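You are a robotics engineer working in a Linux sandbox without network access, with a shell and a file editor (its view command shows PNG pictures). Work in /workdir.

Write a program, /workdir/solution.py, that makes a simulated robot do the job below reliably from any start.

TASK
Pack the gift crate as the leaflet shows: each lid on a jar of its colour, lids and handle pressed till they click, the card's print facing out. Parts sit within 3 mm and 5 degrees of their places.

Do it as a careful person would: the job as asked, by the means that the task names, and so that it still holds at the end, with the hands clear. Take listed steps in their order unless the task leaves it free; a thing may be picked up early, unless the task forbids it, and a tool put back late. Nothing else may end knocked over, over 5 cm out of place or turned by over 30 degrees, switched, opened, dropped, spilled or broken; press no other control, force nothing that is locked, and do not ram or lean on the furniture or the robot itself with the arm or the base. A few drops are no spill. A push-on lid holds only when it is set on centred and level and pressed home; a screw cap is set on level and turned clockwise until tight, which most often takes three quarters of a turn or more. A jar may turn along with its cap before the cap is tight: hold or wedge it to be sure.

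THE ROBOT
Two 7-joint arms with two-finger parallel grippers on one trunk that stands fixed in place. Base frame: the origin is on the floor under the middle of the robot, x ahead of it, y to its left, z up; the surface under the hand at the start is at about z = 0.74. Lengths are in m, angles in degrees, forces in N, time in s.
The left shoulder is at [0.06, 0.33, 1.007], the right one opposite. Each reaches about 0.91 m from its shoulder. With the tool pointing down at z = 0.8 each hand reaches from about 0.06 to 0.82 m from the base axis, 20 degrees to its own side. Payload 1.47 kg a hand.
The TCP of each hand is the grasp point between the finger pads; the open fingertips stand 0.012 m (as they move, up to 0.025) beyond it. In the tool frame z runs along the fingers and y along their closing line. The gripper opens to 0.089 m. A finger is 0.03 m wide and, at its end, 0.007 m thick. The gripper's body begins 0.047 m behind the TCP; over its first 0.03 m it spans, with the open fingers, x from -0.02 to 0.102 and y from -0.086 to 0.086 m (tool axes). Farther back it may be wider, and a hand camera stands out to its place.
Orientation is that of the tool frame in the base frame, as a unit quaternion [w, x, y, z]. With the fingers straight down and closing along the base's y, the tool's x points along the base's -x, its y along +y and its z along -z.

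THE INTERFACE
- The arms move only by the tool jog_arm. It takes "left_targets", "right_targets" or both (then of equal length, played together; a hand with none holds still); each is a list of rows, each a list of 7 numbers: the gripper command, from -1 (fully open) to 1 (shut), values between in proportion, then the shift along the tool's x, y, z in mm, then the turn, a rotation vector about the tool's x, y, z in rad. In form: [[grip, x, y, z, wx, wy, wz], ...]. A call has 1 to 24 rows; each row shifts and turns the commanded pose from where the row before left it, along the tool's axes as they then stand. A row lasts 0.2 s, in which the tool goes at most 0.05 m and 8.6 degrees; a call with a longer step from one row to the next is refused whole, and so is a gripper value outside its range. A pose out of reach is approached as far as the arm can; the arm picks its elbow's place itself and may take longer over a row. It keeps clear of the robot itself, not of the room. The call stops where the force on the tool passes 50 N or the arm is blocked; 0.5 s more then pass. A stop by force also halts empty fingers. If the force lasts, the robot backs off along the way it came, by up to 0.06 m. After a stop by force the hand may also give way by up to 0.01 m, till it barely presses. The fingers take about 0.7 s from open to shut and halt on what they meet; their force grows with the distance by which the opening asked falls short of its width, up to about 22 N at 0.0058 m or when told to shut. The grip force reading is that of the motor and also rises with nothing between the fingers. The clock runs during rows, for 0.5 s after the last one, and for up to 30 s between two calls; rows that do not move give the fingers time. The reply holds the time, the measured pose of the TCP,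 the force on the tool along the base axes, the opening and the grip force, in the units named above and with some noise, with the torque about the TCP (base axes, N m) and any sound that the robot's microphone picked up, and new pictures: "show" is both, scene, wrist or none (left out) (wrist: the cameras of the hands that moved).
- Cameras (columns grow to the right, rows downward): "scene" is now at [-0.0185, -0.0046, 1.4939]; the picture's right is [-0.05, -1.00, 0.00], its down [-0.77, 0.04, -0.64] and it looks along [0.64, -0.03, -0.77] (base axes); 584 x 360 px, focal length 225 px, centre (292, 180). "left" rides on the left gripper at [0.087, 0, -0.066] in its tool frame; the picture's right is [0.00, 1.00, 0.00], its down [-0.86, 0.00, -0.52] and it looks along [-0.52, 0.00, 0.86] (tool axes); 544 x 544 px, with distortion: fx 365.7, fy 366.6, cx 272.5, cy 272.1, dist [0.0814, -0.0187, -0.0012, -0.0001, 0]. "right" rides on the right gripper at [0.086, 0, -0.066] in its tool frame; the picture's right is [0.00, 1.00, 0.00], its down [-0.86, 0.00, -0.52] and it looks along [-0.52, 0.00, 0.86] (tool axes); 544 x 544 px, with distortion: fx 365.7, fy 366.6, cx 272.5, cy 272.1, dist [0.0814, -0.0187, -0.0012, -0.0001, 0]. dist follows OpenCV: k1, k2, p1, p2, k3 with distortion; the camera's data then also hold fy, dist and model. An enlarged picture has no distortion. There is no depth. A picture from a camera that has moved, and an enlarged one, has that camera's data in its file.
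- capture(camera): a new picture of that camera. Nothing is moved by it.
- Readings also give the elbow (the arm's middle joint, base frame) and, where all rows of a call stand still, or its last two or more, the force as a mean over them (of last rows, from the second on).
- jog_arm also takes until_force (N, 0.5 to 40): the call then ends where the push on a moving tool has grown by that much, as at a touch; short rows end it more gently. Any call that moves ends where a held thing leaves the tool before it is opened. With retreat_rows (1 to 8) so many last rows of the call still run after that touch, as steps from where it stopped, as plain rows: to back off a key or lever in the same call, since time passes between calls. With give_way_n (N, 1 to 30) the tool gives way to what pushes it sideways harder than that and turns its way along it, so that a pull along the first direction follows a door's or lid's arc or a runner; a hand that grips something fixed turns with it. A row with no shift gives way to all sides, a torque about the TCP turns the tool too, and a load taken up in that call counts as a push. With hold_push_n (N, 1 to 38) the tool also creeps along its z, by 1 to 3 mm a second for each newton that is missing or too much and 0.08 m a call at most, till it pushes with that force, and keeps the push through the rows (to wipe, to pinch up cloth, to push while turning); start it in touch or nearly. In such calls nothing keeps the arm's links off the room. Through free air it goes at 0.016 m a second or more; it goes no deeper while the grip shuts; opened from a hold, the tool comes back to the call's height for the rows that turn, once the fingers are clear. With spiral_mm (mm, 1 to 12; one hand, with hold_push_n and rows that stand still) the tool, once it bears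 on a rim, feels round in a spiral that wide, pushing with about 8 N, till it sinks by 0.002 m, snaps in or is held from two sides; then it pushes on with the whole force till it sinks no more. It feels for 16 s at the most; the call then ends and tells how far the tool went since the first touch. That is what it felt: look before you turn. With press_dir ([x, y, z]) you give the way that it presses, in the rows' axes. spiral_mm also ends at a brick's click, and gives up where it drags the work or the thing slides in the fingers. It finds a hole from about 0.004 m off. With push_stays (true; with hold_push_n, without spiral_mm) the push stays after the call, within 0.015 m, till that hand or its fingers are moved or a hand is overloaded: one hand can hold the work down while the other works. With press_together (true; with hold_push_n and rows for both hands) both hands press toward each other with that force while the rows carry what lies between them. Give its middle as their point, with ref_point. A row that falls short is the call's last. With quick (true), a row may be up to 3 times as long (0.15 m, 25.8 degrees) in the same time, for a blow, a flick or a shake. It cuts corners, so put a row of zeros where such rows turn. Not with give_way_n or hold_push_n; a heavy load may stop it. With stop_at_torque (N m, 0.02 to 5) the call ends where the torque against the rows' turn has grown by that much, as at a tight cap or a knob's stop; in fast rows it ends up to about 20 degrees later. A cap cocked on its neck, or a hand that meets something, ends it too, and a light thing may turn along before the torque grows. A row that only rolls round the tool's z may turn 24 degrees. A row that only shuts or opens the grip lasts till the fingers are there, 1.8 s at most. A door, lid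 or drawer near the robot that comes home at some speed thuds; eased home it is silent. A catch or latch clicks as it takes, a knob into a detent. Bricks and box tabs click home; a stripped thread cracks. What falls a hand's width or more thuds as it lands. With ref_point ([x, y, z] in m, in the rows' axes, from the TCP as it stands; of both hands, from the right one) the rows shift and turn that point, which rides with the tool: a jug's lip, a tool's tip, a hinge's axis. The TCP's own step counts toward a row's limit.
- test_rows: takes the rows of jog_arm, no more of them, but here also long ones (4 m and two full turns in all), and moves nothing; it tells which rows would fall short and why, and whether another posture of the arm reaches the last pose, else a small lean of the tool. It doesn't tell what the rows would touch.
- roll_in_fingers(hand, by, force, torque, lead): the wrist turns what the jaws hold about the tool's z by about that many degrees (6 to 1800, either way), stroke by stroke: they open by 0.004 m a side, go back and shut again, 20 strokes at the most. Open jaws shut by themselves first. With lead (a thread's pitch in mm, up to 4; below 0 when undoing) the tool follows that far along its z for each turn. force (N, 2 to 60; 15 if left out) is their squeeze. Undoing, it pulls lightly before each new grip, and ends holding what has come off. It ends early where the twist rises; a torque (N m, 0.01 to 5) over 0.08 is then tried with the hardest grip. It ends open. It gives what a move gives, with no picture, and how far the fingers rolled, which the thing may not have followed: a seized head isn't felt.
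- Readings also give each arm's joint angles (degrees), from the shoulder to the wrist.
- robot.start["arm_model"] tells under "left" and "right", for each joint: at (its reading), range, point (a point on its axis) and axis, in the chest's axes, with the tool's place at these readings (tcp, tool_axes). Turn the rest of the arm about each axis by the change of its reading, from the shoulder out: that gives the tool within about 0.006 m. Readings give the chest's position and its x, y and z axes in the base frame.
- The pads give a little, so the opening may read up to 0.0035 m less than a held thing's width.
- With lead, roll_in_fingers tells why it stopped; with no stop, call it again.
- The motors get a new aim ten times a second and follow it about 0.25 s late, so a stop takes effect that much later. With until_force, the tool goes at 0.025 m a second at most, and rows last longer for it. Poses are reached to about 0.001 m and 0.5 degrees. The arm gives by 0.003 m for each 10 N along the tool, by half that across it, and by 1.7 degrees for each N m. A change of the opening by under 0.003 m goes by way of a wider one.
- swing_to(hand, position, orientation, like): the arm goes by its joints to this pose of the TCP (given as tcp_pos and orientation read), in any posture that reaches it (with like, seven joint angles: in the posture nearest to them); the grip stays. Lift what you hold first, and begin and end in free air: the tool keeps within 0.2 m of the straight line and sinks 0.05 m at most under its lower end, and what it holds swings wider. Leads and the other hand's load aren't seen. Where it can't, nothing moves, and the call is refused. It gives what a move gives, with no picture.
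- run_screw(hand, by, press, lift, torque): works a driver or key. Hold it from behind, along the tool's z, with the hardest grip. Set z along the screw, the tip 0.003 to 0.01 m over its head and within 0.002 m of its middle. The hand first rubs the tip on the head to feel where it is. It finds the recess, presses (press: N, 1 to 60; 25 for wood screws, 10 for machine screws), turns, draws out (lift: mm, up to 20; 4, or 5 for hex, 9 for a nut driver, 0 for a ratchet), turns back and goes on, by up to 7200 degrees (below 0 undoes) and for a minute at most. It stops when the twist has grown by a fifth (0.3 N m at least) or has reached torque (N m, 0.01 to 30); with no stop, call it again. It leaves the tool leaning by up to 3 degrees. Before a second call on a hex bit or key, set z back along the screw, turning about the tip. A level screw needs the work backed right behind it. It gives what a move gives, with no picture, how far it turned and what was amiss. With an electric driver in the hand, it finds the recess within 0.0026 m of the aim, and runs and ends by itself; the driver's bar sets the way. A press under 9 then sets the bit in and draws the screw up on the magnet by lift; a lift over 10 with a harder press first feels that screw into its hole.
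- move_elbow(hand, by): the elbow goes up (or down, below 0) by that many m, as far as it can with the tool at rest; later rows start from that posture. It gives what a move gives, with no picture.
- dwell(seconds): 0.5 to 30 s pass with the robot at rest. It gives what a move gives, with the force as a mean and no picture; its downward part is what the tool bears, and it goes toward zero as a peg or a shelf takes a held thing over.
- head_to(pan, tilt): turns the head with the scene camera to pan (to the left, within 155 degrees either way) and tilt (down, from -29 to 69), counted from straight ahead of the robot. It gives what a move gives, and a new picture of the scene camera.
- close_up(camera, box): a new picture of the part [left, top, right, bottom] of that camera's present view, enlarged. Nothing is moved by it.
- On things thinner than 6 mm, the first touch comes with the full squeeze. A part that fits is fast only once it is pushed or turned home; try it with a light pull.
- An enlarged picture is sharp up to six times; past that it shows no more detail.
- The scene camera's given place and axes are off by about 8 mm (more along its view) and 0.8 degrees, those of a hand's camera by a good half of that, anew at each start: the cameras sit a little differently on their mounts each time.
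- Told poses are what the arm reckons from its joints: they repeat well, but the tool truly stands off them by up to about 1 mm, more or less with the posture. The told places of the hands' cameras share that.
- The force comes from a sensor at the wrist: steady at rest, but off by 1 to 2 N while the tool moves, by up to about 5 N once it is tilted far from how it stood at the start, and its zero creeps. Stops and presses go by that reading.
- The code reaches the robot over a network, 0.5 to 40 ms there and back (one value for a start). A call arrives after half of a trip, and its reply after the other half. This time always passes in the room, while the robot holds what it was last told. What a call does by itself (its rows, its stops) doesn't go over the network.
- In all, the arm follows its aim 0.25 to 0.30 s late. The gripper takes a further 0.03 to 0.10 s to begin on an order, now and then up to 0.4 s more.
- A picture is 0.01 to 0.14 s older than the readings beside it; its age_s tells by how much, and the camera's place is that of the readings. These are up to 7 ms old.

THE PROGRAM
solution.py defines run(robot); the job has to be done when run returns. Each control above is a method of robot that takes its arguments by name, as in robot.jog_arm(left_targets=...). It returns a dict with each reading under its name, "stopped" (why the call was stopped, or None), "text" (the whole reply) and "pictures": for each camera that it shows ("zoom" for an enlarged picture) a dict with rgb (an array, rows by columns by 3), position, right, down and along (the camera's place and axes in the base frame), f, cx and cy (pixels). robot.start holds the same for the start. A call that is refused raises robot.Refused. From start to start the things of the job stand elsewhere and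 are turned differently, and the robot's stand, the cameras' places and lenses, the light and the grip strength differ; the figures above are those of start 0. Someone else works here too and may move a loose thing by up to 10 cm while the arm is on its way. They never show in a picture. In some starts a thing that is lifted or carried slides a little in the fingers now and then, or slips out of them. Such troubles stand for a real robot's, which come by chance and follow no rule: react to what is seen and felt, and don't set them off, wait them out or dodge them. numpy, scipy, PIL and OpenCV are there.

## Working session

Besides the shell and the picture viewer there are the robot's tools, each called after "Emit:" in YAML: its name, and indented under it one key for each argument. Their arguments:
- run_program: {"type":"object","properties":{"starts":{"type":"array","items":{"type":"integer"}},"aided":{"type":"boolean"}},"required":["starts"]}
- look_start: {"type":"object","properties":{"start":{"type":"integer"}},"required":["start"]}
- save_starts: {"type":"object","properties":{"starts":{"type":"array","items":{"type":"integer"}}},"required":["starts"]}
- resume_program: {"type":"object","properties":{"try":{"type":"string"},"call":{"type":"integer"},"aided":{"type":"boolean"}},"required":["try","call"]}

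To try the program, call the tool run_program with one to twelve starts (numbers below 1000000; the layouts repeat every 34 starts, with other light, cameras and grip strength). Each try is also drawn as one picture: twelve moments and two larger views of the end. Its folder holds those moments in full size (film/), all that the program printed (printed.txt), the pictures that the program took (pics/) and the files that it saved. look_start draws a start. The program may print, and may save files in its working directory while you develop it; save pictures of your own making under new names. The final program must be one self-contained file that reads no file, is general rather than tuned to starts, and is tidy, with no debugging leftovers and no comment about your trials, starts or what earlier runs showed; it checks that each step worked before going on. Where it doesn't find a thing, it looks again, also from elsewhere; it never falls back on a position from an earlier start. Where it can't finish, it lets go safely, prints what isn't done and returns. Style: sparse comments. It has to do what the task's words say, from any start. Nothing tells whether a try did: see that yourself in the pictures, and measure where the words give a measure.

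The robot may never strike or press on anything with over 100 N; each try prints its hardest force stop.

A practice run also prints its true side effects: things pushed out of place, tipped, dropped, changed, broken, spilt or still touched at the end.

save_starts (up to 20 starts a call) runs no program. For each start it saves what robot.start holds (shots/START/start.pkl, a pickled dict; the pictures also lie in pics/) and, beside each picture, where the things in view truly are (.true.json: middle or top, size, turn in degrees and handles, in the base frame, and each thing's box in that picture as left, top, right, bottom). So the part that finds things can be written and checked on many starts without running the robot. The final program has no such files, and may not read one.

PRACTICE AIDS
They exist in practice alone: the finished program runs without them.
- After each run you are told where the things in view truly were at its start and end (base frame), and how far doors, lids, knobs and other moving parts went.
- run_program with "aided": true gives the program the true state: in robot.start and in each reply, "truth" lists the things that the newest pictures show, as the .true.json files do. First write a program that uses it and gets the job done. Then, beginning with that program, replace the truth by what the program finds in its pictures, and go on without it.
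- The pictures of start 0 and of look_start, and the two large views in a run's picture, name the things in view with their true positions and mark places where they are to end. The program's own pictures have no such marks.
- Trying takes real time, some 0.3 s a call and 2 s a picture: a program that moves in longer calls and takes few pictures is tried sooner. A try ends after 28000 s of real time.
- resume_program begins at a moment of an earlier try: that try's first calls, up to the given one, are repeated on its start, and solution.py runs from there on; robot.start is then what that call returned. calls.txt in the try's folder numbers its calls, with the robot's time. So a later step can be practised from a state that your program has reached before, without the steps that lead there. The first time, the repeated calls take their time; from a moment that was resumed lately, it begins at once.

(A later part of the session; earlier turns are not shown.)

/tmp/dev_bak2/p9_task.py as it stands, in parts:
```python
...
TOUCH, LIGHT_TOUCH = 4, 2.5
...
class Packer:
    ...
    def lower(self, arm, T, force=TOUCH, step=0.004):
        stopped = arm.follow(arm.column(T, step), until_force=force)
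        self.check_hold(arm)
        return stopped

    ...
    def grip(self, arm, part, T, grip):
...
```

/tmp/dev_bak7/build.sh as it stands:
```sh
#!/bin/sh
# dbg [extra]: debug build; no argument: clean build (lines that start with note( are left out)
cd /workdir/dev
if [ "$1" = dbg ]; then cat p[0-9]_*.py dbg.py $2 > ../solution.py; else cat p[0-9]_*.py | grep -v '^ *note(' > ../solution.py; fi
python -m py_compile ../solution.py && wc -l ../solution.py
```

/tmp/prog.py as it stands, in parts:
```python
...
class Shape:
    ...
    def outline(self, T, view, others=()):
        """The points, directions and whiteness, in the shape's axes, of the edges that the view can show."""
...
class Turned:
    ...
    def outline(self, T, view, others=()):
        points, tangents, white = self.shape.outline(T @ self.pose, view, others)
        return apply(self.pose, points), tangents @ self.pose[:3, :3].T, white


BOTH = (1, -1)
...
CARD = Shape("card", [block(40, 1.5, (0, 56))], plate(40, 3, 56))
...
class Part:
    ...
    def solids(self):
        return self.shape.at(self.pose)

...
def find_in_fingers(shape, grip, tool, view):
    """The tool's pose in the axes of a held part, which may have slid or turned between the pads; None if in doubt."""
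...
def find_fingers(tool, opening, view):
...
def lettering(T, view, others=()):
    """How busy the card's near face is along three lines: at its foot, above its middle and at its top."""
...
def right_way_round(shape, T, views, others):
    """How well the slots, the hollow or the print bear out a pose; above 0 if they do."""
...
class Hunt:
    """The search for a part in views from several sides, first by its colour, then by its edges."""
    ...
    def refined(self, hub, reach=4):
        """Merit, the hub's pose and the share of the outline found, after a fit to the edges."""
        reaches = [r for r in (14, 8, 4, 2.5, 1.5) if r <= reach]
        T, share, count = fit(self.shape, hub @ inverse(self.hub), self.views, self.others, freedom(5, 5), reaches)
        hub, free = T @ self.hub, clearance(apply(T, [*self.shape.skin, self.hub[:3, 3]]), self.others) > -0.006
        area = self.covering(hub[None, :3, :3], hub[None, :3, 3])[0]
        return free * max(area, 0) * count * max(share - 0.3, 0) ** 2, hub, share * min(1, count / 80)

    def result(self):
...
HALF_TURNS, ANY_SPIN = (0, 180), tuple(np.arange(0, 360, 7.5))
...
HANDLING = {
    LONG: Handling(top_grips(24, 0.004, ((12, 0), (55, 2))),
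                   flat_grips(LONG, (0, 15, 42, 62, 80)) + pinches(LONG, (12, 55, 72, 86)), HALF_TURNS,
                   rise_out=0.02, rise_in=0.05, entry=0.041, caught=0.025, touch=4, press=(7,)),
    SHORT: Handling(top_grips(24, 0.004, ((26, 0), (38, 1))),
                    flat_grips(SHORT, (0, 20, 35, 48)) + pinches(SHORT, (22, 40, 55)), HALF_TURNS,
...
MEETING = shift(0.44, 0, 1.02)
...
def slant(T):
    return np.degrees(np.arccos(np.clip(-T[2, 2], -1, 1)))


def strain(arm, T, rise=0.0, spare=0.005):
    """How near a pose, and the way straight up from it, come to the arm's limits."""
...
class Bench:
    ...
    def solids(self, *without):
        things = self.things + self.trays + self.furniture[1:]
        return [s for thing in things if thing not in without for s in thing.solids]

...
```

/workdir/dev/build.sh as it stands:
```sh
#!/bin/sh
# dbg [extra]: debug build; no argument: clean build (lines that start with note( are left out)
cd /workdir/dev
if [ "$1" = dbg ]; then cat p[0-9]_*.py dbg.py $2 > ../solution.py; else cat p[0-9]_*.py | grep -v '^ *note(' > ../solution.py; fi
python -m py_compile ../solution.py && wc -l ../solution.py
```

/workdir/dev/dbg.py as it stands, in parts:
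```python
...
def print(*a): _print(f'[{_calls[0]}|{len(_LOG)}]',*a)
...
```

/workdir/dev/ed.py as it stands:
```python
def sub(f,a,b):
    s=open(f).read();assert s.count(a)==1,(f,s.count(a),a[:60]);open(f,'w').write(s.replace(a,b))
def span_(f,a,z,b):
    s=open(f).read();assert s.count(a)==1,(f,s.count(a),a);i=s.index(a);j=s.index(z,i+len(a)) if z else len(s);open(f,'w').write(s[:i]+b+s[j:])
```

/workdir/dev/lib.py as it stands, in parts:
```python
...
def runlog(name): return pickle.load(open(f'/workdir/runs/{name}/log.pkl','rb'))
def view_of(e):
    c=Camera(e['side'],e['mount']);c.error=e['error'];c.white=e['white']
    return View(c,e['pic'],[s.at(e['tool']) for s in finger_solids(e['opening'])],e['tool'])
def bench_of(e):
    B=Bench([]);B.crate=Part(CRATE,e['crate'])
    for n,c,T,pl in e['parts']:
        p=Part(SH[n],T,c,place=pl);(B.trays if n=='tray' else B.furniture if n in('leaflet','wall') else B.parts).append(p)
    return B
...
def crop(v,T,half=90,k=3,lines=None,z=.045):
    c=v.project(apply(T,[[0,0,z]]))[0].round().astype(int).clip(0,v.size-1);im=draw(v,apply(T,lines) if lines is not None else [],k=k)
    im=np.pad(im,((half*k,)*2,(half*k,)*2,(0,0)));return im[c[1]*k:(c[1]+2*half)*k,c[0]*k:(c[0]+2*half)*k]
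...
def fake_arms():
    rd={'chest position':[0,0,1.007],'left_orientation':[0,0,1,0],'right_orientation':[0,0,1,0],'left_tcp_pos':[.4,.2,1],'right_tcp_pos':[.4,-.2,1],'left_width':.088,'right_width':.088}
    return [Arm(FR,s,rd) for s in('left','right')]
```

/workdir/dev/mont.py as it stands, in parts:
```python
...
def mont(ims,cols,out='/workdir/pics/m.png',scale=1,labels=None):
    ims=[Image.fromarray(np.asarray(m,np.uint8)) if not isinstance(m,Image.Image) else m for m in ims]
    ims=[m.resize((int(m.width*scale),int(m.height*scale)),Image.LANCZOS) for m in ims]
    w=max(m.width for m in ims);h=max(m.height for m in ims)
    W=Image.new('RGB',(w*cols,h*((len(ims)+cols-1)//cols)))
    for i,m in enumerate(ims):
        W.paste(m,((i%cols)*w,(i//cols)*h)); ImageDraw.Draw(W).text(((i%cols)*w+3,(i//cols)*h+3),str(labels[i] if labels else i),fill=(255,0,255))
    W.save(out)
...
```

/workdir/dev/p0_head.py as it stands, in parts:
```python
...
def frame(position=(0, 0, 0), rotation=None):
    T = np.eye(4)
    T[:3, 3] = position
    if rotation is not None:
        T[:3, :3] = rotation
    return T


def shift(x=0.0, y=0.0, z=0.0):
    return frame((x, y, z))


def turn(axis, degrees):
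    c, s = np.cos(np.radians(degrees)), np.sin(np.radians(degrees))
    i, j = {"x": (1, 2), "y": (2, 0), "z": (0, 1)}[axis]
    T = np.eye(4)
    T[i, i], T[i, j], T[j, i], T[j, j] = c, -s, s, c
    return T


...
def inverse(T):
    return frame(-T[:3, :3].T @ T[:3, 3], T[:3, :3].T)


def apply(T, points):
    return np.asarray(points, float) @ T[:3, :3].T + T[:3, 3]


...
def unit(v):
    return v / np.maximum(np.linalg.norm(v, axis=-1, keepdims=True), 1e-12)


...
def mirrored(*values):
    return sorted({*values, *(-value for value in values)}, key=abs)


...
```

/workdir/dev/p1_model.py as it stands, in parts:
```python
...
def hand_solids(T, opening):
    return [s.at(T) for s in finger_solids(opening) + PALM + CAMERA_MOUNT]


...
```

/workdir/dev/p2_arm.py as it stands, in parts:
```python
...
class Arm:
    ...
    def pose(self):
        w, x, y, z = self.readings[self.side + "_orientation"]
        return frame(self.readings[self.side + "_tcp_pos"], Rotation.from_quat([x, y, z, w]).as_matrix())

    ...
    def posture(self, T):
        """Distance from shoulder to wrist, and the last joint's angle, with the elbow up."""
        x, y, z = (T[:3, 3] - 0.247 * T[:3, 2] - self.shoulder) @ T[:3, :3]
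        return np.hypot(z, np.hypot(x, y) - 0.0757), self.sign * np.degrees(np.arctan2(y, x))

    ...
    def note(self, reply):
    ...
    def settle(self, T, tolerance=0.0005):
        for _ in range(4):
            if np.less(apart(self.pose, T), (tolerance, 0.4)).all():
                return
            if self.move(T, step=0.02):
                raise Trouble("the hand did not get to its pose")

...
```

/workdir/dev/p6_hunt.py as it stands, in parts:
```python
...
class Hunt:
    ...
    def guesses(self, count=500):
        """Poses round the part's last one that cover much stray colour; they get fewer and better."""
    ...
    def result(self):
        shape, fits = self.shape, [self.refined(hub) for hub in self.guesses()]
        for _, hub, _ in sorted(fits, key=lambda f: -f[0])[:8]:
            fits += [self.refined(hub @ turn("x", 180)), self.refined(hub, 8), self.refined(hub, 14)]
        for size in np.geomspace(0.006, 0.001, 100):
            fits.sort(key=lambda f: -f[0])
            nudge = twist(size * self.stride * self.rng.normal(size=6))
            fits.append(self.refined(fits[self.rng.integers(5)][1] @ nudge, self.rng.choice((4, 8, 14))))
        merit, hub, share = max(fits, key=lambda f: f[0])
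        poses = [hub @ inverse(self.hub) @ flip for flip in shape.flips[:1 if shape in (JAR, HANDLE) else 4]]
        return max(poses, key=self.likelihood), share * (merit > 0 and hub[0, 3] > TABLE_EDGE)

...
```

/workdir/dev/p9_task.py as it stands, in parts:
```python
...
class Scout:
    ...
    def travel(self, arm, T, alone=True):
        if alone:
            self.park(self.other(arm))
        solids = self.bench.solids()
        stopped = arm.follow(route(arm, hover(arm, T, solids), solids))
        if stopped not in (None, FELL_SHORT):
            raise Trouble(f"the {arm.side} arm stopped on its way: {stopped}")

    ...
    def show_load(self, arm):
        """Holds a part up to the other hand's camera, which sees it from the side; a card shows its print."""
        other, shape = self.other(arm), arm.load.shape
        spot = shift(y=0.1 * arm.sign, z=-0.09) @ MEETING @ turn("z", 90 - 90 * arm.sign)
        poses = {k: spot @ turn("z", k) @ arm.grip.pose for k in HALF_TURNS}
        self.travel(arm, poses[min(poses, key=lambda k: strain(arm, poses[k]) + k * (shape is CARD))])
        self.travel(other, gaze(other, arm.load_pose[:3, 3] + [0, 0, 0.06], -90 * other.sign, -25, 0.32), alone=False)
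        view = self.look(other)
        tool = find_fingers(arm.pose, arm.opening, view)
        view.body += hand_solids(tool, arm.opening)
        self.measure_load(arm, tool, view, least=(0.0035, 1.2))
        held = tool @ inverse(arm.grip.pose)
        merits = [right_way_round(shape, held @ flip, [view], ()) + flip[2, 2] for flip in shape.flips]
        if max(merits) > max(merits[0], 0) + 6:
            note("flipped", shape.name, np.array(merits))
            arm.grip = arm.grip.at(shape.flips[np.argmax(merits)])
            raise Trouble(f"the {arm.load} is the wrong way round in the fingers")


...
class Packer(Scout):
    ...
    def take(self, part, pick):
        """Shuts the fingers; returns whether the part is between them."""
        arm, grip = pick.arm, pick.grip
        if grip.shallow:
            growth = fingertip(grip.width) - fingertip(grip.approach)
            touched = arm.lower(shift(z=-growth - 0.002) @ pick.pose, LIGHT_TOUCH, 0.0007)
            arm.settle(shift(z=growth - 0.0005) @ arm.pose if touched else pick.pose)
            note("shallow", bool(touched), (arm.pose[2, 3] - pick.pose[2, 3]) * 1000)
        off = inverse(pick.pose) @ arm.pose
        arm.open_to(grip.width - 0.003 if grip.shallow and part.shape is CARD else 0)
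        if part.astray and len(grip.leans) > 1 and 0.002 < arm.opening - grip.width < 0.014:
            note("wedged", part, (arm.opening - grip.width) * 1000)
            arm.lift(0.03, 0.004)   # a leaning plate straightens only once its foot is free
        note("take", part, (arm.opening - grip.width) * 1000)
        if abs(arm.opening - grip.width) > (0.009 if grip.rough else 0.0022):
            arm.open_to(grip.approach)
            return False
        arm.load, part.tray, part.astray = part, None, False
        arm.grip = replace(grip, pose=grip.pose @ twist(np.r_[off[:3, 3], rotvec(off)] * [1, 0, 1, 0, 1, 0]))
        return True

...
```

Emit:
run_program:
  starts: [73,69,79,82]
  aided: true

```text
start 73: the program ran to its end; ended at 1331 s after 692 calls; force stops 0; side effects: none; picture: runs/028_start73/film.png
truly, at the start (base frame, m): gift crate middle [0.524, -0.045, 0.764], turned -176.0 degrees; long divider middle [0.778, 0.27, 0.766], turned -90.0 degrees; short divider middle [0.704, 0.27, 0.766], turned 0.0 degrees; short divider middle [0.741, 0.27, 0.766], turned 0.0 degrees; chilli jar middle [0.382, 0.23, 0.782], turned -126.0 degrees; chilli jar middle [0.735, -0.013, 0.782], turned -87.0 degrees; celery jar middle [0.468, 0.239, 0.782], turned 81.0 degrees; celery jar middle [0.867, 0.302, 0.782], turned 27.0 degrees; cheese jar middle [0.576, 0.357, 0.786], turned 146.0 degrees; cheese jar middle [0.646, 0.216, 0.786], turned 153.0 degrees; gift card middle [0.782, -0.254, 0.774], turned -90.0 degrees; red lid middle [0.718, -0.447, 0.746], turned -65.0 degrees; red lid middle [0.732, -0.094, 0.746], turned 70.0 degrees; green lid middle [0.644, -0.212, 0.75], turned -90.0 degrees; green lid middle [0.437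, -0.222, 0.746], turned -79.0 degrees; yellow lid middle [0.604, -0.477, 0.746], turned -104.0 degrees
truly, at the end (base frame, m): gift crate middle [0.525, -0.044, 0.764], turned -176.0 degrees; long divider middle [0.526, -0.048, 0.767], turned 4.0 degrees; short divider middle [0.493, -0.05, 0.767], turned 4.0 degrees; short divider middle [0.557, -0.046, 0.767], turned 4.0 degrees; chilli jar middle [0.382, 0.23, 0.782], turned -126.0 degrees; chilli jar middle [0.735, -0.013, 0.782], turned -87.0 degrees; celery jar middle [0.433, 0.241, 0.782], turned 79.0 degrees; celery jar middle [0.867, 0.302, 0.782], turned 27.0 degrees; cheese jar middle [0.575, 0.358, 0.786], turned 146.0 degrees; cheese jar middle [0.644, 0.217, 0.786], turned 152.0 degrees; gift card middle [0.521, 0.023, 0.78], turned -176.0 degrees; red lid middle [0.718, -0.447, 0.746], turned -65.0 degrees; red lid middle [0.732, -0.094, 0.746], turned 70.0 degrees; green lid middle [0.645, -0.212, 0.75], turned -90.0 degrees; green lid middle [0.437, -0.222, 0.746], turned -79.0 degrees; yellow lid middle [0.604, -0.477, 0.746], turned -104.0 degrees
[65|11]     jog_arm t=113.9 None thud
[67|11] DROP long divider [0.78  0.279 0.847]
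[67|11] Trying again: the long divider was dropped.
[85|15] hunt long divider 0.94 [763.  279.6 762.6] 91.8
[92|15]   missing [] [('long divider', [0.764, 0.28, 0.762], 90)]
[105|17] shallow False 0.19
[106|17] take long divider -40.0
[107|17] Trying again: the long divider was not between the fingers.
[124|21] moved yellow jar [595.7 363.1]
[124|21] hunt long divider 0.92 [793.4 288.1 762.4] 90.1
[131|21]   missing [] [('long divider', [0.794, 0.289, 0.762], 90)]
[131|21] slide [682.2 396.6 770.6] [-79.9   3. ] 0.01
[145|22] Trying again: the long divider had to be drawn nearer with the tray.
[161|26] moved yellow jar [583.4 222.6]
[161|26] hunt long divider 0.94 [715.4 292.  761.9] 87.1
[198|33]   missing [] [('long divider', [0.716, 0.293, 0.762], 90)]
[213|35] shallow False -0.33
[216|35] hand_over long divider
[288|39] DROP short divider [0.688 0.265 0.836]
[288|39] Trying again: the short divider was dropped.
[307|43] hunt short divider 0.88 [705.8 272.7 762.5] 91.7
[345|50]   missing [] [('short divider', [0.706, 0.273, 0.762], 90)]
[368|52] shallow False 0.32
[369|52] take short divider -40.0
[370|52] Trying again: the short divider was not between the fingers.
[387|56] hunt short divider 0.9 [705.1 272.3 762.9] 90.0
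[424|63]   missing [] [('short divider', [0.706, 0.273, 0.762], 90)]
[441|65] shallow False 0.24
[444|65] hand_over short divider
[563|72]     jog_arm t=1102.7 None thud
[565|72] DROP card [ 0.765 -0.256  0.853]
[565|72] Trying again: the card was dropped.
[584|76] hunt card 0.99 [ 764.3 -256.   772.8] 0.17
[671|87] slide [602.7 400.5 770.6] [59.6 -6.9] 0.02
[691|88] The crate is packed.
[692|88] FINAL 16 worst 468.3 11 out
[692|88] calls 692 cpu 310

start 69: the program ran to its end; ended at 979 s after 521 calls; force stops 0; side effects: none; picture: runs/028_start69/film.png
truly, at the start (base frame, m): gift crate middle [0.646, -0.176, 0.764], turned -91.0 degrees; long divider middle [0.788, 0.134, 0.766], turned -89.0 degrees; short divider middle [0.714, 0.132, 0.766], turned 1.0 degrees; short divider middle [0.751, 0.133, 0.766], turned 1.0 degrees; chilli jar middle [0.457, -0.03, 0.782], turned -58.0 degrees; chilli jar middle [0.47, -0.11, 0.782], turned -92.0 degrees; celery jar middle [0.435, 0.133, 0.782], turned -132.0 degrees; celery jar middle [0.77, -0.184, 0.782], turned 78.0 degrees; cheese jar middle [0.462, 0.245, 0.782], turned 151.0 degrees; cheese jar middle [0.61, 0.186, 0.786], turned 90.0 degrees; gift card middle [0.782, -0.404, 0.774], turned -90.0 degrees; red lid middle [0.396, -0.357, 0.746], turned 74.0 degrees; red lid middle [0.774, -0.284, 0.746], turned 127.0 degrees; green lid middle [0.601, -0.599, 0.746], turned -71.0 degrees; green lid middle [0.837, -0.452, 0.746], turned 32.0 degrees; yellow lid middle [0.461, -0.243, 0.746], turned -17.0 degrees
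truly, at the end (base frame, m): gift crate middle [0.646, -0.177, 0.764], turned -90.0 degrees; long divider middle [0.65, -0.177, 0.767], turned -90.0 degrees; short divider middle [0.65, -0.209, 0.767], turned 90.0 degrees; short divider middle [0.65, -0.145, 0.767], turned 90.0 degrees; chilli jar middle [0.457, -0.03, 0.782], turned -58.0 degrees; chilli jar middle [0.47, -0.11, 0.782], turned -92.0 degrees; celery jar middle [0.435, 0.133, 0.782], turned -132.0 degrees; celery jar middle [0.77, -0.184, 0.782], turned 78.0 degrees; cheese jar middle [0.462, 0.245, 0.782], turned 151.0 degrees; cheese jar middle [0.611, 0.186, 0.786], turned 91.0 degrees; gift card middle [0.579, -0.177, 0.78], turned -90.0 degrees; red lid middle [0.396, -0.357, 0.746], turned 74.0 degrees; red lid middle [0.774, -0.284, 0.746], turned 127.0 degrees; green lid middle [0.601, -0.599, 0.746], turned -71.0 degrees; green lid middle [0.837, -0.452, 0.746], turned 32.0 degrees; yellow lid middle [0.461, -0.243, 0.746], turned -17.0 degrees
[80|13] DROP long divider [0.79  0.133 0.838]
[80|13] Trying again: the long divider was dropped.
[98|17] hunt long divider 0.78 [785.  129.7 772.5] 5.9
[111|19]   missing [] [('long divider', [0.785, 0.13, 0.774], 6)]
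[181|24] DROP short divider [0.721 0.122 0.85 ]
[181|24] Trying again: the short divider was dropped.
[199|28] hunt short divider 0.95 [685.8 134.8 745.8] 89.7
[218|31]   missing [] [('short divider', [0.686, 0.136, 0.746], 90)]
[234|33] confirm short divider 0.31 [5.8 3.9]
[234|33] Trying again: the short divider is not where it was.
[251|37] hunt short divider 0.94 [654.3  86.6 745.9] 89.4
[264|39]   missing [] [('short divider', [0.655, 0.087, 0.746], 90)]
[288|41] shallow False 0.03
[291|41] hand_over short divider
[405|48] DROP card [ 0.782 -0.393  0.824]
[405|48] Trying again: the card was dropped.
[424|52] hunt card 0.94 [ 746.  -391.5  752.5] 87.6
[437|54]   missing [] [('gift card', [0.746, -0.391, 0.752], 86)]
[461|56] shallow False 0.92
[464|56] hand_over card
[520|59] The crate is packed.
[521|59] FINAL 16 worst 510.4 11 out
[521|59] calls 521 cpu 198

start 79: the program ran to its end; ended at 808 s after 433 calls; force stops 0; side effects: none; picture: runs/028_start79/film.png
truly, at the start (base frame, m): gift crate middle [0.59, -0.06, 0.764], turned -90.0 degrees; long divider middle [0.728, 0.22, 0.766], turned -90.0 degrees; short divider middle [0.654, 0.22, 0.766], turned 0.0 degrees; short divider middle [0.691, 0.22, 0.766], turned 0.0 degrees; chilli jar middle [0.605, 0.136, 0.786], turned 26.0 degrees; chilli jar middle [0.793, 0.286, 0.782], turned 39.0 degrees; celery jar middle [0.355, 0.198, 0.782], turned -130.0 degrees; celery jar middle [0.367, 0.082, 0.782], turned -160.0 degrees; cheese jar middle [0.589, 0.314, 0.786], turned 157.0 degrees; cheese jar middle [0.543, 0.225, 0.786], turned 22.0 degrees; gift card middle [0.732, -0.304, 0.774], turned -90.0 degrees; red lid middle [0.514, -0.346, 0.75], turned -90.0 degrees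; red lid middle [0.456, 0.001, 0.746], turned 114.0 degrees; green lid middle [0.396, -0.428, 0.746], turned -83.0 degrees; green lid middle [0.664, -0.315, 0.75], turned 6.0 degrees; yellow lid middle [0.714, -0.102, 0.746], turned -172.0 degrees
truly, at the end (base frame, m): gift crate middle [0.59, -0.06, 0.764], turned -90.0 degrees; long divider middle [0.594, -0.06, 0.767], turned -90.0 degrees; short divider middle [0.594, -0.027, 0.767], turned 90.0 degrees; short divider middle [0.594, -0.091, 0.767], turned 90.0 degrees; chilli jar middle [0.61, 0.135, 0.786], turned 26.0 degrees; chilli jar middle [0.793, 0.286, 0.782], turned 39.0 degrees; celery jar middle [0.355, 0.198, 0.782], turned -130.0 degrees; celery jar middle [0.367, 0.082, 0.782], turned -160.0 degrees; cheese jar middle [0.594, 0.314, 0.786], turned 157.0 degrees; cheese jar middle [0.548, 0.225, 0.786], turned 22.0 degrees; gift card middle [0.523, -0.06, 0.78], turned 90.0 degrees; red lid middle [0.517, -0.346, 0.75], turned -90.0 degrees; red lid middle [0.456, 0.001, 0.746], turned 114.0 degrees; green lid middle [0.396, -0.428, 0.746], turned -83.0 degrees; green lid middle [0.667, -0.315, 0.75], turned 6.0 degrees; yellow lid middle [0.714, -0.102, 0.746], turned -172.0 degrees
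[68|11] DROP long divider [0.727 0.223 0.857]
[68|11] Trying again: the long divider was dropped.
[86|15] hunt long divider 0.94 [728.3 222.2 766.6] 0.17
[159|20] DROP short divider [0.659 0.212 0.822]
[159|20] Trying again: the short divider was dropped.
[177|24] hunt short divider 0.87 [632.7 220.1 755. ] 117.1
[184|24]   missing [] [('short divider', [0.632, 0.22, 0.755], 117)]
[246|29] wedged short divider 8.6
[249|29] hand_over short divider
[324|33] DROP card [ 0.742 -0.31   0.82 ]
[324|33] Trying again: the card was dropped.
[342|37] hunt card 0.75 [ 747.9 -310.1  772.6] 171.0
[352|38] confirm card 0.53 [-0.1 -2.3]
[359|39] confirm card 0.41 [-3.3  2.8]
[365|39] hand_over card
[394|41] flipped card [-6.4  7.2 -9.2  8.4]
[394|41] Trying again: the card is the wrong way round in the fingers.
[400|41]   missing [] [('gift card', [0.34, 0.6, 0.986], 180)]
[432|43] The crate is packed.
[433|43] FINAL 16 worst 439.2 12 out
[433|43] calls 433 cpu 156

start 82: the program ran to its end; ended at 1223 s after 599 calls; force stops 0; side effects: none; picture: runs/028_start82/film.png
truly, at the start (base frame, m): gift crate middle [0.7, -0.155, 0.764], turned -1.0 degrees; long divider middle [0.778, 0.17, 0.766], turned -90.0 degrees; short divider middle [0.704, 0.17, 0.766], turned 0.0 degrees; short divider middle [0.741, 0.17, 0.766], turned 0.0 degrees; chilli jar middle [0.645, 0.077, 0.786], turned 16.0 degrees; chilli jar middle [0.659, -0.022, 0.782], turned 41.0 degrees; celery jar middle [0.895, 0.197, 0.782], turned 0.0 degrees; celery jar middle [0.455, 0.005, 0.782], turned -164.0 degrees; cheese jar middle [0.468, 0.18, 0.782], turned -171.0 degrees; cheese jar middle [0.585, 0.211, 0.786], turned 115.0 degrees; gift card middle [0.787, -0.354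, 0.774], turned -91.0 degrees; red lid middle [0.401, -0.357, 0.746], turned 110.0 degrees; red lid middle [0.673, -0.303, 0.75], turned -46.0 degrees; green lid middle [0.515, -0.194, 0.746], turned 116.0 degrees; green lid middle [0.565, -0.307, 0.75], turned 32.0 degrees; yellow lid middle [0.831, -0.435, 0.746], turned -94.0 degrees
truly, at the end (base frame, m): gift crate middle [0.703, -0.154, 0.764], turned 0.0 degrees; long divider middle [0.703, -0.151, 0.767], turned 0.0 degrees; short divider middle [0.735, -0.151, 0.767], turned 0.0 degrees; short divider middle [0.671, -0.151, 0.767], turned 180.0 degrees; chilli jar middle [0.651, 0.078, 0.786], turned 16.0 degrees; chilli jar middle [0.659, -0.022, 0.782], turned 41.0 degrees; celery jar middle [0.895, 0.197, 0.782], turned 0.0 degrees; celery jar middle [0.455, 0.005, 0.782], turned -164.0 degrees; cheese jar middle [0.417, 0.181, 0.782], turned -171.0 degrees; cheese jar middle [0.59, 0.212, 0.786], turned 114.0 degrees; gift card middle [0.703, -0.221, 0.78], turned -1.0 degrees; red lid middle [0.401, -0.357, 0.746], turned 110.0 degrees; red lid middle [0.675, -0.303, 0.75], turned -46.0 degrees; green lid middle [0.515, -0.194, 0.746], turned 116.0 degrees; green lid middle [0.567, -0.307, 0.75], turned 32.0 degrees; yellow lid middle [0.832, -0.435, 0.746], turned -94.0 degrees
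[64|11] DROP long divider [0.785 0.178 0.841]
[64|11] Trying again: the long divider was dropped.
[82|15] hunt long divider 0.92 [765.8 174.8 762.1] 91.4
[89|15]   missing [] [('long divider', [0.766, 0.175, 0.762], 90)]
[107|17] shallow False 0.22
[110|17] hand_over long divider
[135|19] load long divider 0.93 [-1.6  0.2  3. ] 1.5
[148|20] miss long divider 40.5 True
[166|22] miss long divider 36.5 True
[178|23] miss long divider 35.1 True
[190|24] miss long divider 35.1 True
[202|25] miss long divider 35.8 True
[207|26] load long divider 0.9 [-0.8  0.1 -0.8] 3.3
[220|27] miss long divider 40.3 True
[230|28] miss long divider 40.6 True
[272|30] DROP short divider [0.754 0.167 0.821]
[272|30] Trying again: the short divider was dropped.
[291|34] hunt short divider 0.86 [766.4 172.7 758.4] 50.9
[298|34]   missing [] [('short divider', [0.767, 0.172, 0.758], 51)]
[314|35] hand_over short divider
[369|38] slide [661.6 294.5 770.5] [-80.    0.4] 0.01
[386|39] Trying again: the short divider had to be drawn nearer with the tray.
[403|43] moved red jar [567.7  78.7]
[403|43] hunt short divider 0.89 [687.7 174.  757.8] 50.9
[410|43]   missing [] [('short divider', [0.688, 0.174, 0.758], 51)]
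[424|45] wedged short divider 4.5
[427|45] hand_over short divider
[500|49]     jog_arm t=1045.0 None thud
[502|49] DROP card [ 0.778 -0.348  0.852]
[502|49] Trying again: the card was dropped.
[520|53] hunt card 0.97 [ 778.  -348.9  772.5] 0.35
[578|57] slide [580.7 297.2 770.6] [79.1 -2.7] 0.01
[598|58] The crate is packed.
[599|58] FINAL 16 worst 460.6 11 out
[599|58] calls 599 cpu 319
```

```bash
cd /workdir/dev; cat > t35.py <<'E'
from t24 import *
n='028_start79';L=runlog(n);ims=[];lab=[]
for i in (34,35,36):
    e=L[i];v=view_of(e);c=[p for p in bench_of(L[37]).parts if p.shape is CARD][0]
    ims.append(crop(v,c.pose@frame(CARD.middle),70,4,CARD.outline(c.pose,v)[0]-CARD.middle,0));lab.append(i)
    print(i,unit(apply(inverse(c.pose),v.eye)),[right_way_round(CARD,c.pose@f,[v],()) for f in CARD.flips],lettering(c.pose,v))
print([t for t in L[36]['truth'] if 'card' in t['name']],c.pose)
for i in (40,41):
    e=L[i];v=view_of(e);nm,tool,g,op=e['other'];T=tool@inverse(g);t2=find_fingers(tool,op,v);v.body+=hand_solids(t2,op)
    g2=find_in_fingers(CARD,g,t2,v);T=t2@inverse(g2 if g2 is not None else g)
    print(i,e['tag'],unit(apply(inverse(T),v.eye)),[(round(right_way_round(CARD,T@f,[v],()),1),lettering(T@f,v)) for f in CARD.flips])
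    ims.append(crop(v,T@frame(CARD.middle),70,4,CARD.outline(T,v)[0]-CARD.middle,0));lab.append(i)
mont(ims,3,labels=lab)
E
python t35.py
```

```text
34 [ 0.5309  0.0348 -0.8467] [0, 0, 0, 0] [0.0137 0.0181 0.016 ]
35 [-0.0207 -0.5114 -0.8591] [np.float64(9.314338710580294), 0, 0, np.float64(-0.914148126628116)] [0.0144 0.0279 0.0249]
36 [-0.507   0.0833 -0.8579] [0, 0, 0, 0] [0.0189 0.0083 0.0077]
[{'name': 'gift card', 'centre': [0.744, -0.309, 0.772], 'size': [0.08, 0.003, 0.056], 'yaw': -90.0, 'tilt': 0, 'foot_top_z': [0.744, 0.8]}] [[-0.0079 -0.9877  0.1563  0.7436]
 [-1.      0.0074 -0.0037 -0.31  ]
 [ 0.0024 -0.1563 -0.9877  0.8002]
 [ 0.      0.      0.      1.    ]]
40 show_load [ 0.0106 -0.7373  0.6755] [(np.float64(-7.4), array([0.0041, 0.0057, 0.    ])), (np.float64(8.2), array([0.    , 0.0094, 0.0038])), (np.float64(-8.2), array([0.    , 0.0094, 0.0038])), (np.float64(7.4), array([0.0041, 0.0057, 0.    ]))]
41 show_load [-0.0005  0.7308  0.6826] [(np.float64(7.3), array([0.0043, 0.0053, 0.    ])), (np.float64(-8.1), array([0.    , 0.009 , 0.0039])), (np.float64(8.1), array([0.    , 0.009 , 0.0039])), (np.float64(-7.3), array([0.0043, 0.0053, 0.    ]))]
```

View /workdir/pics/m.png

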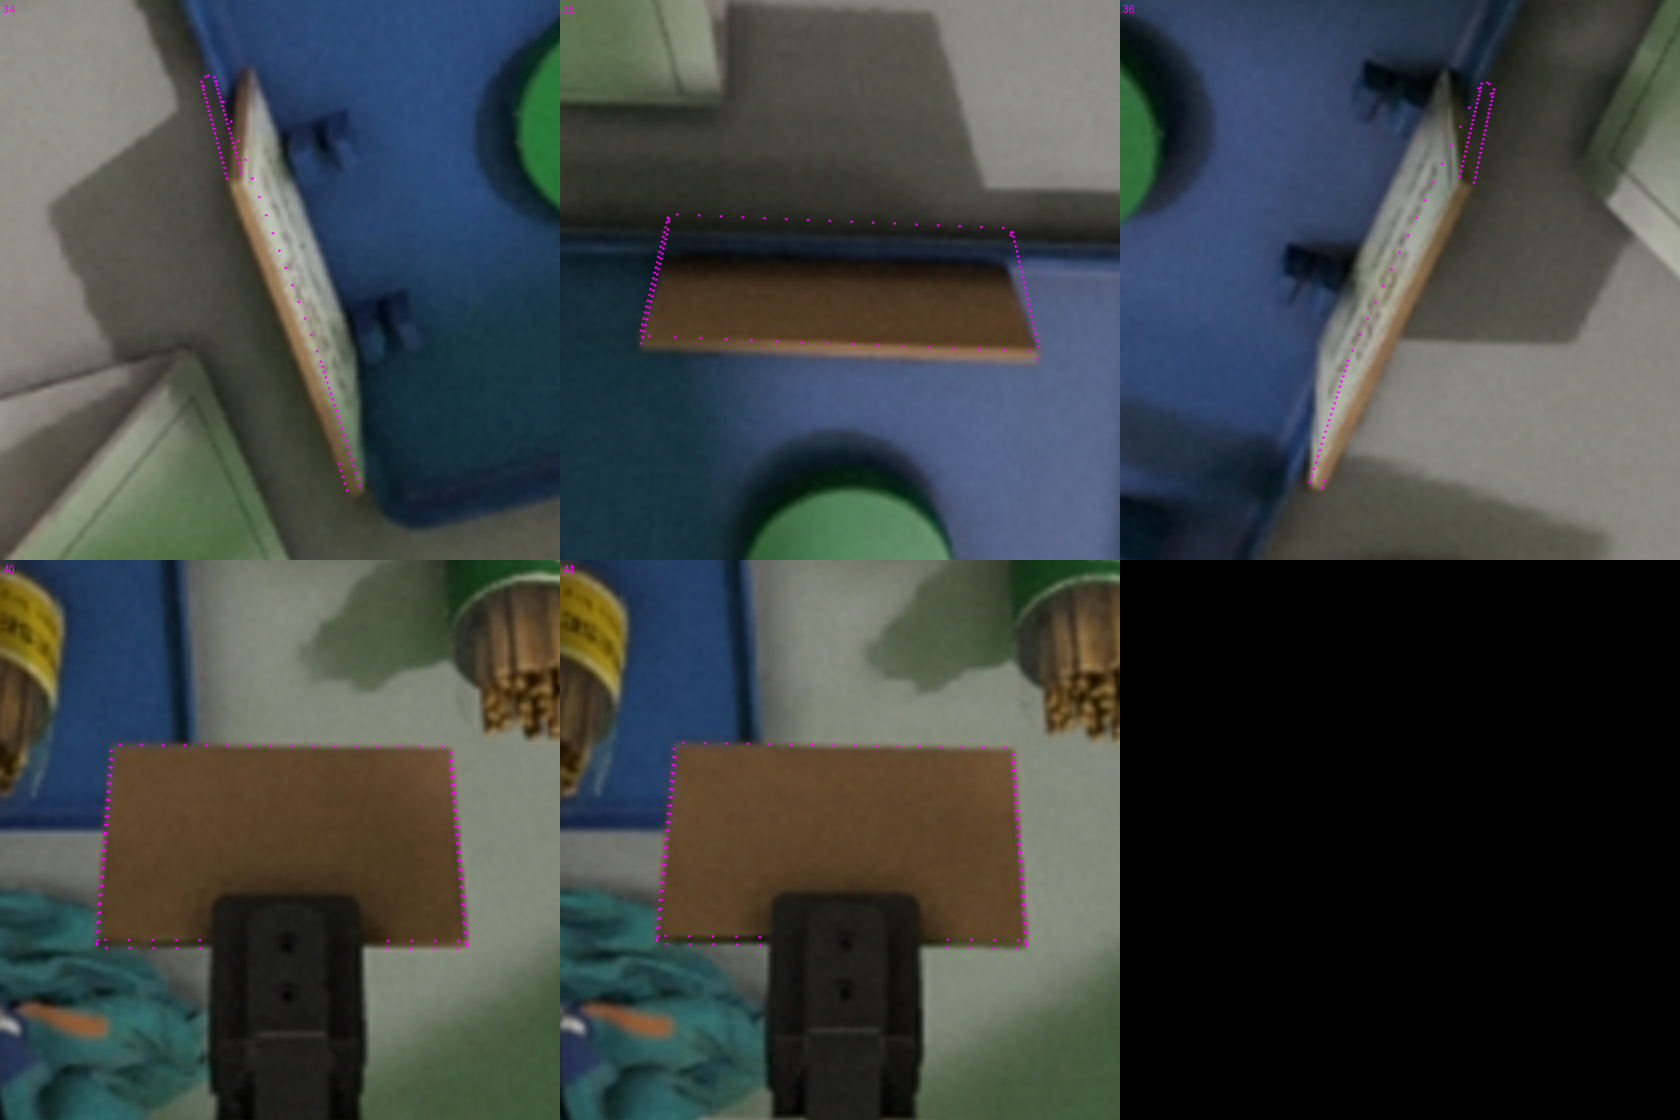

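```bash
cd /workdir/dev; cat > t38.py <<'E'
from t24 import *
n='028_start79';L=runlog(n);e=L[36];B=bench_of(e);B.furniture=B.furniture[:2]
h=Hunt(Part(CARD,shift(.742,-.31,.82)@turn('z',-90)),[view_of(x) for x in L[34:37]],B.things)
T=shift(.7435,-.309,.744)@turn('z',-90)
print('true',h.refined(T@h.hub)[::2])
c=[p for p in bench_of(L[37]).parts if p.shape is CARD][0]
print('found',h.refined(c.pose@h.hub)[::2])
t=time.time();T,s=h.result();print(s,T,time.time()-t)
for a in fake_arms():
  for g in HANDLING[CARD].grips[::7]:
    spot = shift(y=0.1 * a.sign, z=-0.09) @ MEETING @ turn("z", 90 - 90 * a.sign)
    print(a.side,round(slant(g.pose)),[np.round(a.posture(spot@turn('z',k)@g.pose),2) for k in (0,15,-15,180)])
E
python t38.py
```

```text
true (np.float64(0.06326278869941877), np.float64(0.9501557632398754))
found (np.float64(0.033969518067080526), np.float64(0.6099290780141844))
0.7454545454545455 [[-0.0085 -0.9877  0.1563  0.7436]
 [-0.9999  0.0076 -0.0067 -0.31  ]
 [ 0.0054 -0.1563 -0.9877  0.8002]
 [ 0.      0.      0.      1.    ]] 25.57456398010254
left 30 [array([   0.32, -143.83]), array([   0.34, -128.16]), array([   0.3 , -160.77]), array([ 0.55, 33.8 ])]
left 0 [array([ 0.44, 31.18]), array([ 0.44, 46.18]), array([ 0.44, 16.18]), array([   0.44, -148.82])]
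left 30 [array([   0.34, -146.1 ]), array([   0.36, -131.09]), array([   0.33, -162.07]), array([ 0.53, 36.06])]
left 0 [array([ 0.46, 29.17]), array([ 0.46, 43.35]), array([ 0.47, 15.11]), array([   0.42, -146.54])]
left 30 [array([   0.3 , -141.28]), array([   0.33, -124.96]), array([   0.28, -159.27]), array([ 0.58, 31.78])]
left 0 [array([ 0.42, 33.46]), array([ 0.42, 49.32]), array([ 0.42, 17.42]), array([   0.46, -150.83])]
right 30 [array([ 0.55, 33.8 ]), array([ 0.56, 17.87]), array([ 0.53, 48.78]), array([   0.32, -143.83])]
right 0 [array([   0.44, -148.82]), array([   0.44, -163.82]), array([   0.44, -133.82]), array([ 0.44, 31.18])]
right 30 [array([ 0.53, 36.06]), array([ 0.54, 19.17]), array([ 0.51, 51.7 ]), array([   0.34, -146.1 ])]
right 0 [array([   0.42, -146.54]), array([   0.42, -162.58]), array([   0.42, -130.68]), array([ 0.46, 29.17])]
right 30 [array([ 0.58, 31.78]), array([ 0.59, 16.74]), array([ 0.56, 46.09]), array([   0.3 , -141.28])]
right 0 [array([   0.46, -150.83]), array([   0.47, -164.89]), array([   0.46, -136.65]), array([ 0.42, 33.46])]
```

```bash
cd /workdir/dev; cat > _e.py <<'E'
from ed import *
sub('p6_hunt.py','''            fits += [self.refined(hub @ turn("x", 180)), self.refined(hub, 8), self.refined(hub, 14)]
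''','''            fits += [self.refined(hub @ turn("x", 180)), self.refined(hub, 8), self.refined(hub, 14)]
            fits += [self.refined(hub @ hinge @ turn("x", 10 * k) @ inverse(hinge), 8) for hinge in hinges for k in BOTH]
''')
sub('p6_hunt.py','''        shape, fits = self.shape, [self.refined(hub) for hub in self.guesses()]
''','''        shape, fits = self.shape, [self.refined(hub) for hub in self.guesses()]
        hinges = [shift(z=k * shape.solids[0].half[2]) for k in BOTH]
''')
sub('p9_task.py','''        poses = {k: spot @ turn("z", k) @ arm.grip.pose for k in HALF_TURNS}
        self.travel(arm, poses[min(poses, key=lambda k: strain(arm, poses[k]) + k * (shape is CARD))])
''','''        poses = {k: spot @ turn("z", k) @ arm.grip.pose for k in (mirrored(0, 12) if shape is CARD else HALF_TURNS)}
        self.travel(arm, poses[min(poses, key=lambda k: strain(arm, poses[k]) + abs(k) % 180)])
''')
sub('p9_task.py','''            touched = arm.lower(shift(z=-growth - 0.002) @ pick.pose, LIGHT_TOUCH, 0.0007)
            arm.settle(shift(z=growth - 0.0005) @ arm.pose if touched else pick.pose)
            note("shallow", bool(touched), (arm.pose[2, 3] - pick.pose[2, 3]) * 1000)
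''','''            arm.lower(shift(z=-growth - 0.002) @ pick.pose, LIGHT_TOUCH, 0.0007)
            arm.settle(shift(z=growth - 0.0005) @ arm.pose)
            note("shallow", (arm.pose[2, 3] - pick.pose[2, 3]) * 1000)
''')
E
python _e.py; python t38.py | head -7; (python t24.py '028*' divider,card 0 2 redo noplan & python t24.py '028*' divider,card 1 2 redo noplan; wait) 2>&1 | sort
```

```text
true (np.float64(0.06326278869941877), np.float64(0.9501557632398754))
found (np.float64(0.033969518067080526), np.float64(0.6099290780141844))
0.7454545454545455 [[-0.0085 -0.9877  0.1563  0.7436]
 [-0.9999  0.0076 -0.0067 -0.31  ]
 [ 0.0054 -0.1563 -0.9877  0.8002]
 [ 0.      0.      0.      1.    ]] 27.79925560951233
left 30 [array([   0.32, -143.83]), array([   0.34, -128.16]), array([   0.3 , -160.77]), array([ 0.55, 33.8 ])]
028_start69:17 long divider 0.78>0.78 [785. 130. 773.] tilt 6 hd -86 err 1/6
028_start69:28 short divider 0.95>0.95 [686. 135. 746.] tilt 90 hd -88 err 1/90
028_start69:37 short divider 0.94>0.94 [654.  87. 746.] tilt 90 hd -87 err 1/90
028_start69:52 card 0.94>0.95 [ 746. -391.  753.] tilt 93 hd 90 err 1/86
028_start73:15 long divider 0.94>0.96 [763. 280. 763.] tilt 91 hd 90 err 1/90
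028_start73:21 long divider 0.92>0.92 [793. 288. 762.] tilt 91 hd 84 err 1/90
028_start73:26 long divider 0.94>0.94 [715. 292. 762.] tilt 88 hd 84 err 1/90
028_start73:43 short divider 0.88>0.89 [706. 273. 763.] tilt 91 hd 77 err 1/90
028_start73:56 short divider 0.90>0.90 [705. 272. 763.] tilt 90 hd 83 err 1/90
028_start73:76 card 0.99>0.99 [ 764. -256.  773.] tilt 0 hd -90 err 1/0
028_start79:15 long divider 0.94>0.94 [728. 222. 767.] tilt 0 hd -90 err 1/0
028_start79:24 short divider 0.87>0.85 [633. 220. 755.] tilt 117 hd 90 err 1/117
028_start79:37 card 0.75>0.74 [ 748. -310.  773.] tilt 171 hd -90 err 4/0
028_start82:15 long divider 0.92>0.92 [766. 175. 762.] tilt 91 hd -89 err 0/90
028_start82:34 short divider 0.86>0.87 [766. 173. 758.] tilt 51 hd 90 err 1/51
028_start82:43 short divider 0.89>0.89 [688. 174. 759.] tilt 51 hd -90 err 1/51
028_start82:53 card 0.97>0.97 [ 778. -349.  773.] tilt 0 hd 89 err 1/0
```

```bash
cd /workdir/dev; cat > t38.py <<'E'
from t24 import *
n='028_start79';L=runlog(n);e=L[36];B=bench_of(e);B.furniture=B.furniture[:2]
h=Hunt(Part(CARD,shift(.742,-.31,.82)@turn('z',-90)),[view_of(x) for x in L[34:37]],B.things)
T=shift(.7435,-.309,.744)@turn('z',-90)
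def d(f): return f"{f[0]:.3f} {f[2]:.2f} {(f[1][:3,3]*1000).round(1)} {np.degrees(np.arccos(f[1][2,2])):.0f}"
print('true',d(h.refined(T@h.hub)))
c=[p for p in bench_of(L[37]).parts if p.shape is CARD][0];hub=c.pose@h.hub
for z in (.028,-.028):
  for a in (10,-10):
    print(z,a,[d(h.refined(hub@shift(z=z)@turn('x',a)@shift(z=-z),r)) for r in (2.5,4,8)])
fits=[h.refined(x) for x in h.guesses()]
for f in sorted(fits,key=lambda f:-f[0])[:14]: print(d(f))
E
python t38.py
```

```text
true 0.063 0.95 [ 743.6 -309.6  772.1] 0
0.028 10 ['0.000 0.48 [ 743.5 -309.6  771.2] 163', '0.000 0.44 [ 743.7 -309.2  772.9] 161', '0.005 0.55 [ 744.1 -309.1  765.4] 167']
0.028 -10 ['0.000 0.49 [ 752.5 -311.8  773.9] 178', '0.000 0.51 [ 752.5 -312.1  773.6] 178', '0.014 0.55 [ 748.7 -310.9  778.9] 176']
-0.028 10 ['0.005 0.45 [ 752.7 -311.1  772.4] 161', '0.003 0.42 [ 752.8 -311.4  771.1] 159', '0.015 0.54 [ 748.9 -310.2  769. ] 166']
-0.028 -10 ['0.073 0.93 [ 743.6 -309.6  772.7] 180', '0.073 0.93 [ 743.6 -309.6  772.6] 180', '0.073 0.93 [ 743.6 -309.6  772.7] 180']
0.123 0.75 [ 747.9 -310.2  772.6] 9
0.121 0.74 [ 748.  -310.1  772.6] 9
0.120 0.74 [ 748.  -310.1  772.5] 9
0.120 0.74 [ 748.  -310.1  772.6] 9
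0.120 0.74 [ 747.9 -310.1  772.5] 9
0.120 0.74 [ 748.  -310.2  772.6] 9
0.119 0.74 [ 748.  -310.1  772.6] 9
0.118 0.74 [ 747.9 -310.   772.5] 9
0.118 0.74 [ 747.9 -310.   772.5] 9
0.115 0.73 [ 747.8 -310.2  772.5] 9
0.114 0.73 [ 747.9 -310.   772.5] 9
0.113 0.73 [ 748.  -310.   772.5] 9
0.112 0.73 [ 748.  -310.   772.5] 9
0.112 0.72 [ 748.  -310.   772.5] 9
```

```bash
cd /workdir/dev; cat > _e.py <<'E'
from ed import *
sub('p6_hunt.py','''            fits += [self.refined(hub @ hinge @ turn("x", 10 * k) @ inverse(hinge), 8) for hinge in hinges for k in BOTH]
''','')
sub('p6_hunt.py','''        hinges = [shift(z=k * shape.solids[0].half[2]) for k in BOTH]
''','')
E
python _e.py; python mock.py 0 | tail -5; ./build.sh dbg
```

```text
  show: clearance 0.074 [  0.48 128.61] [ 0.41 33.01]
  show: clearance 0.074 [  0.48 128.61] [ 0.45 29.53]
  show: clearance 0.074 [  0.48 128.61] [ 0.47 31.18]
  show: clearance 0.074 [  0.48 128.61] [ 0.42 33.46]
0 calls 444 37
2346 ../solution.py
```

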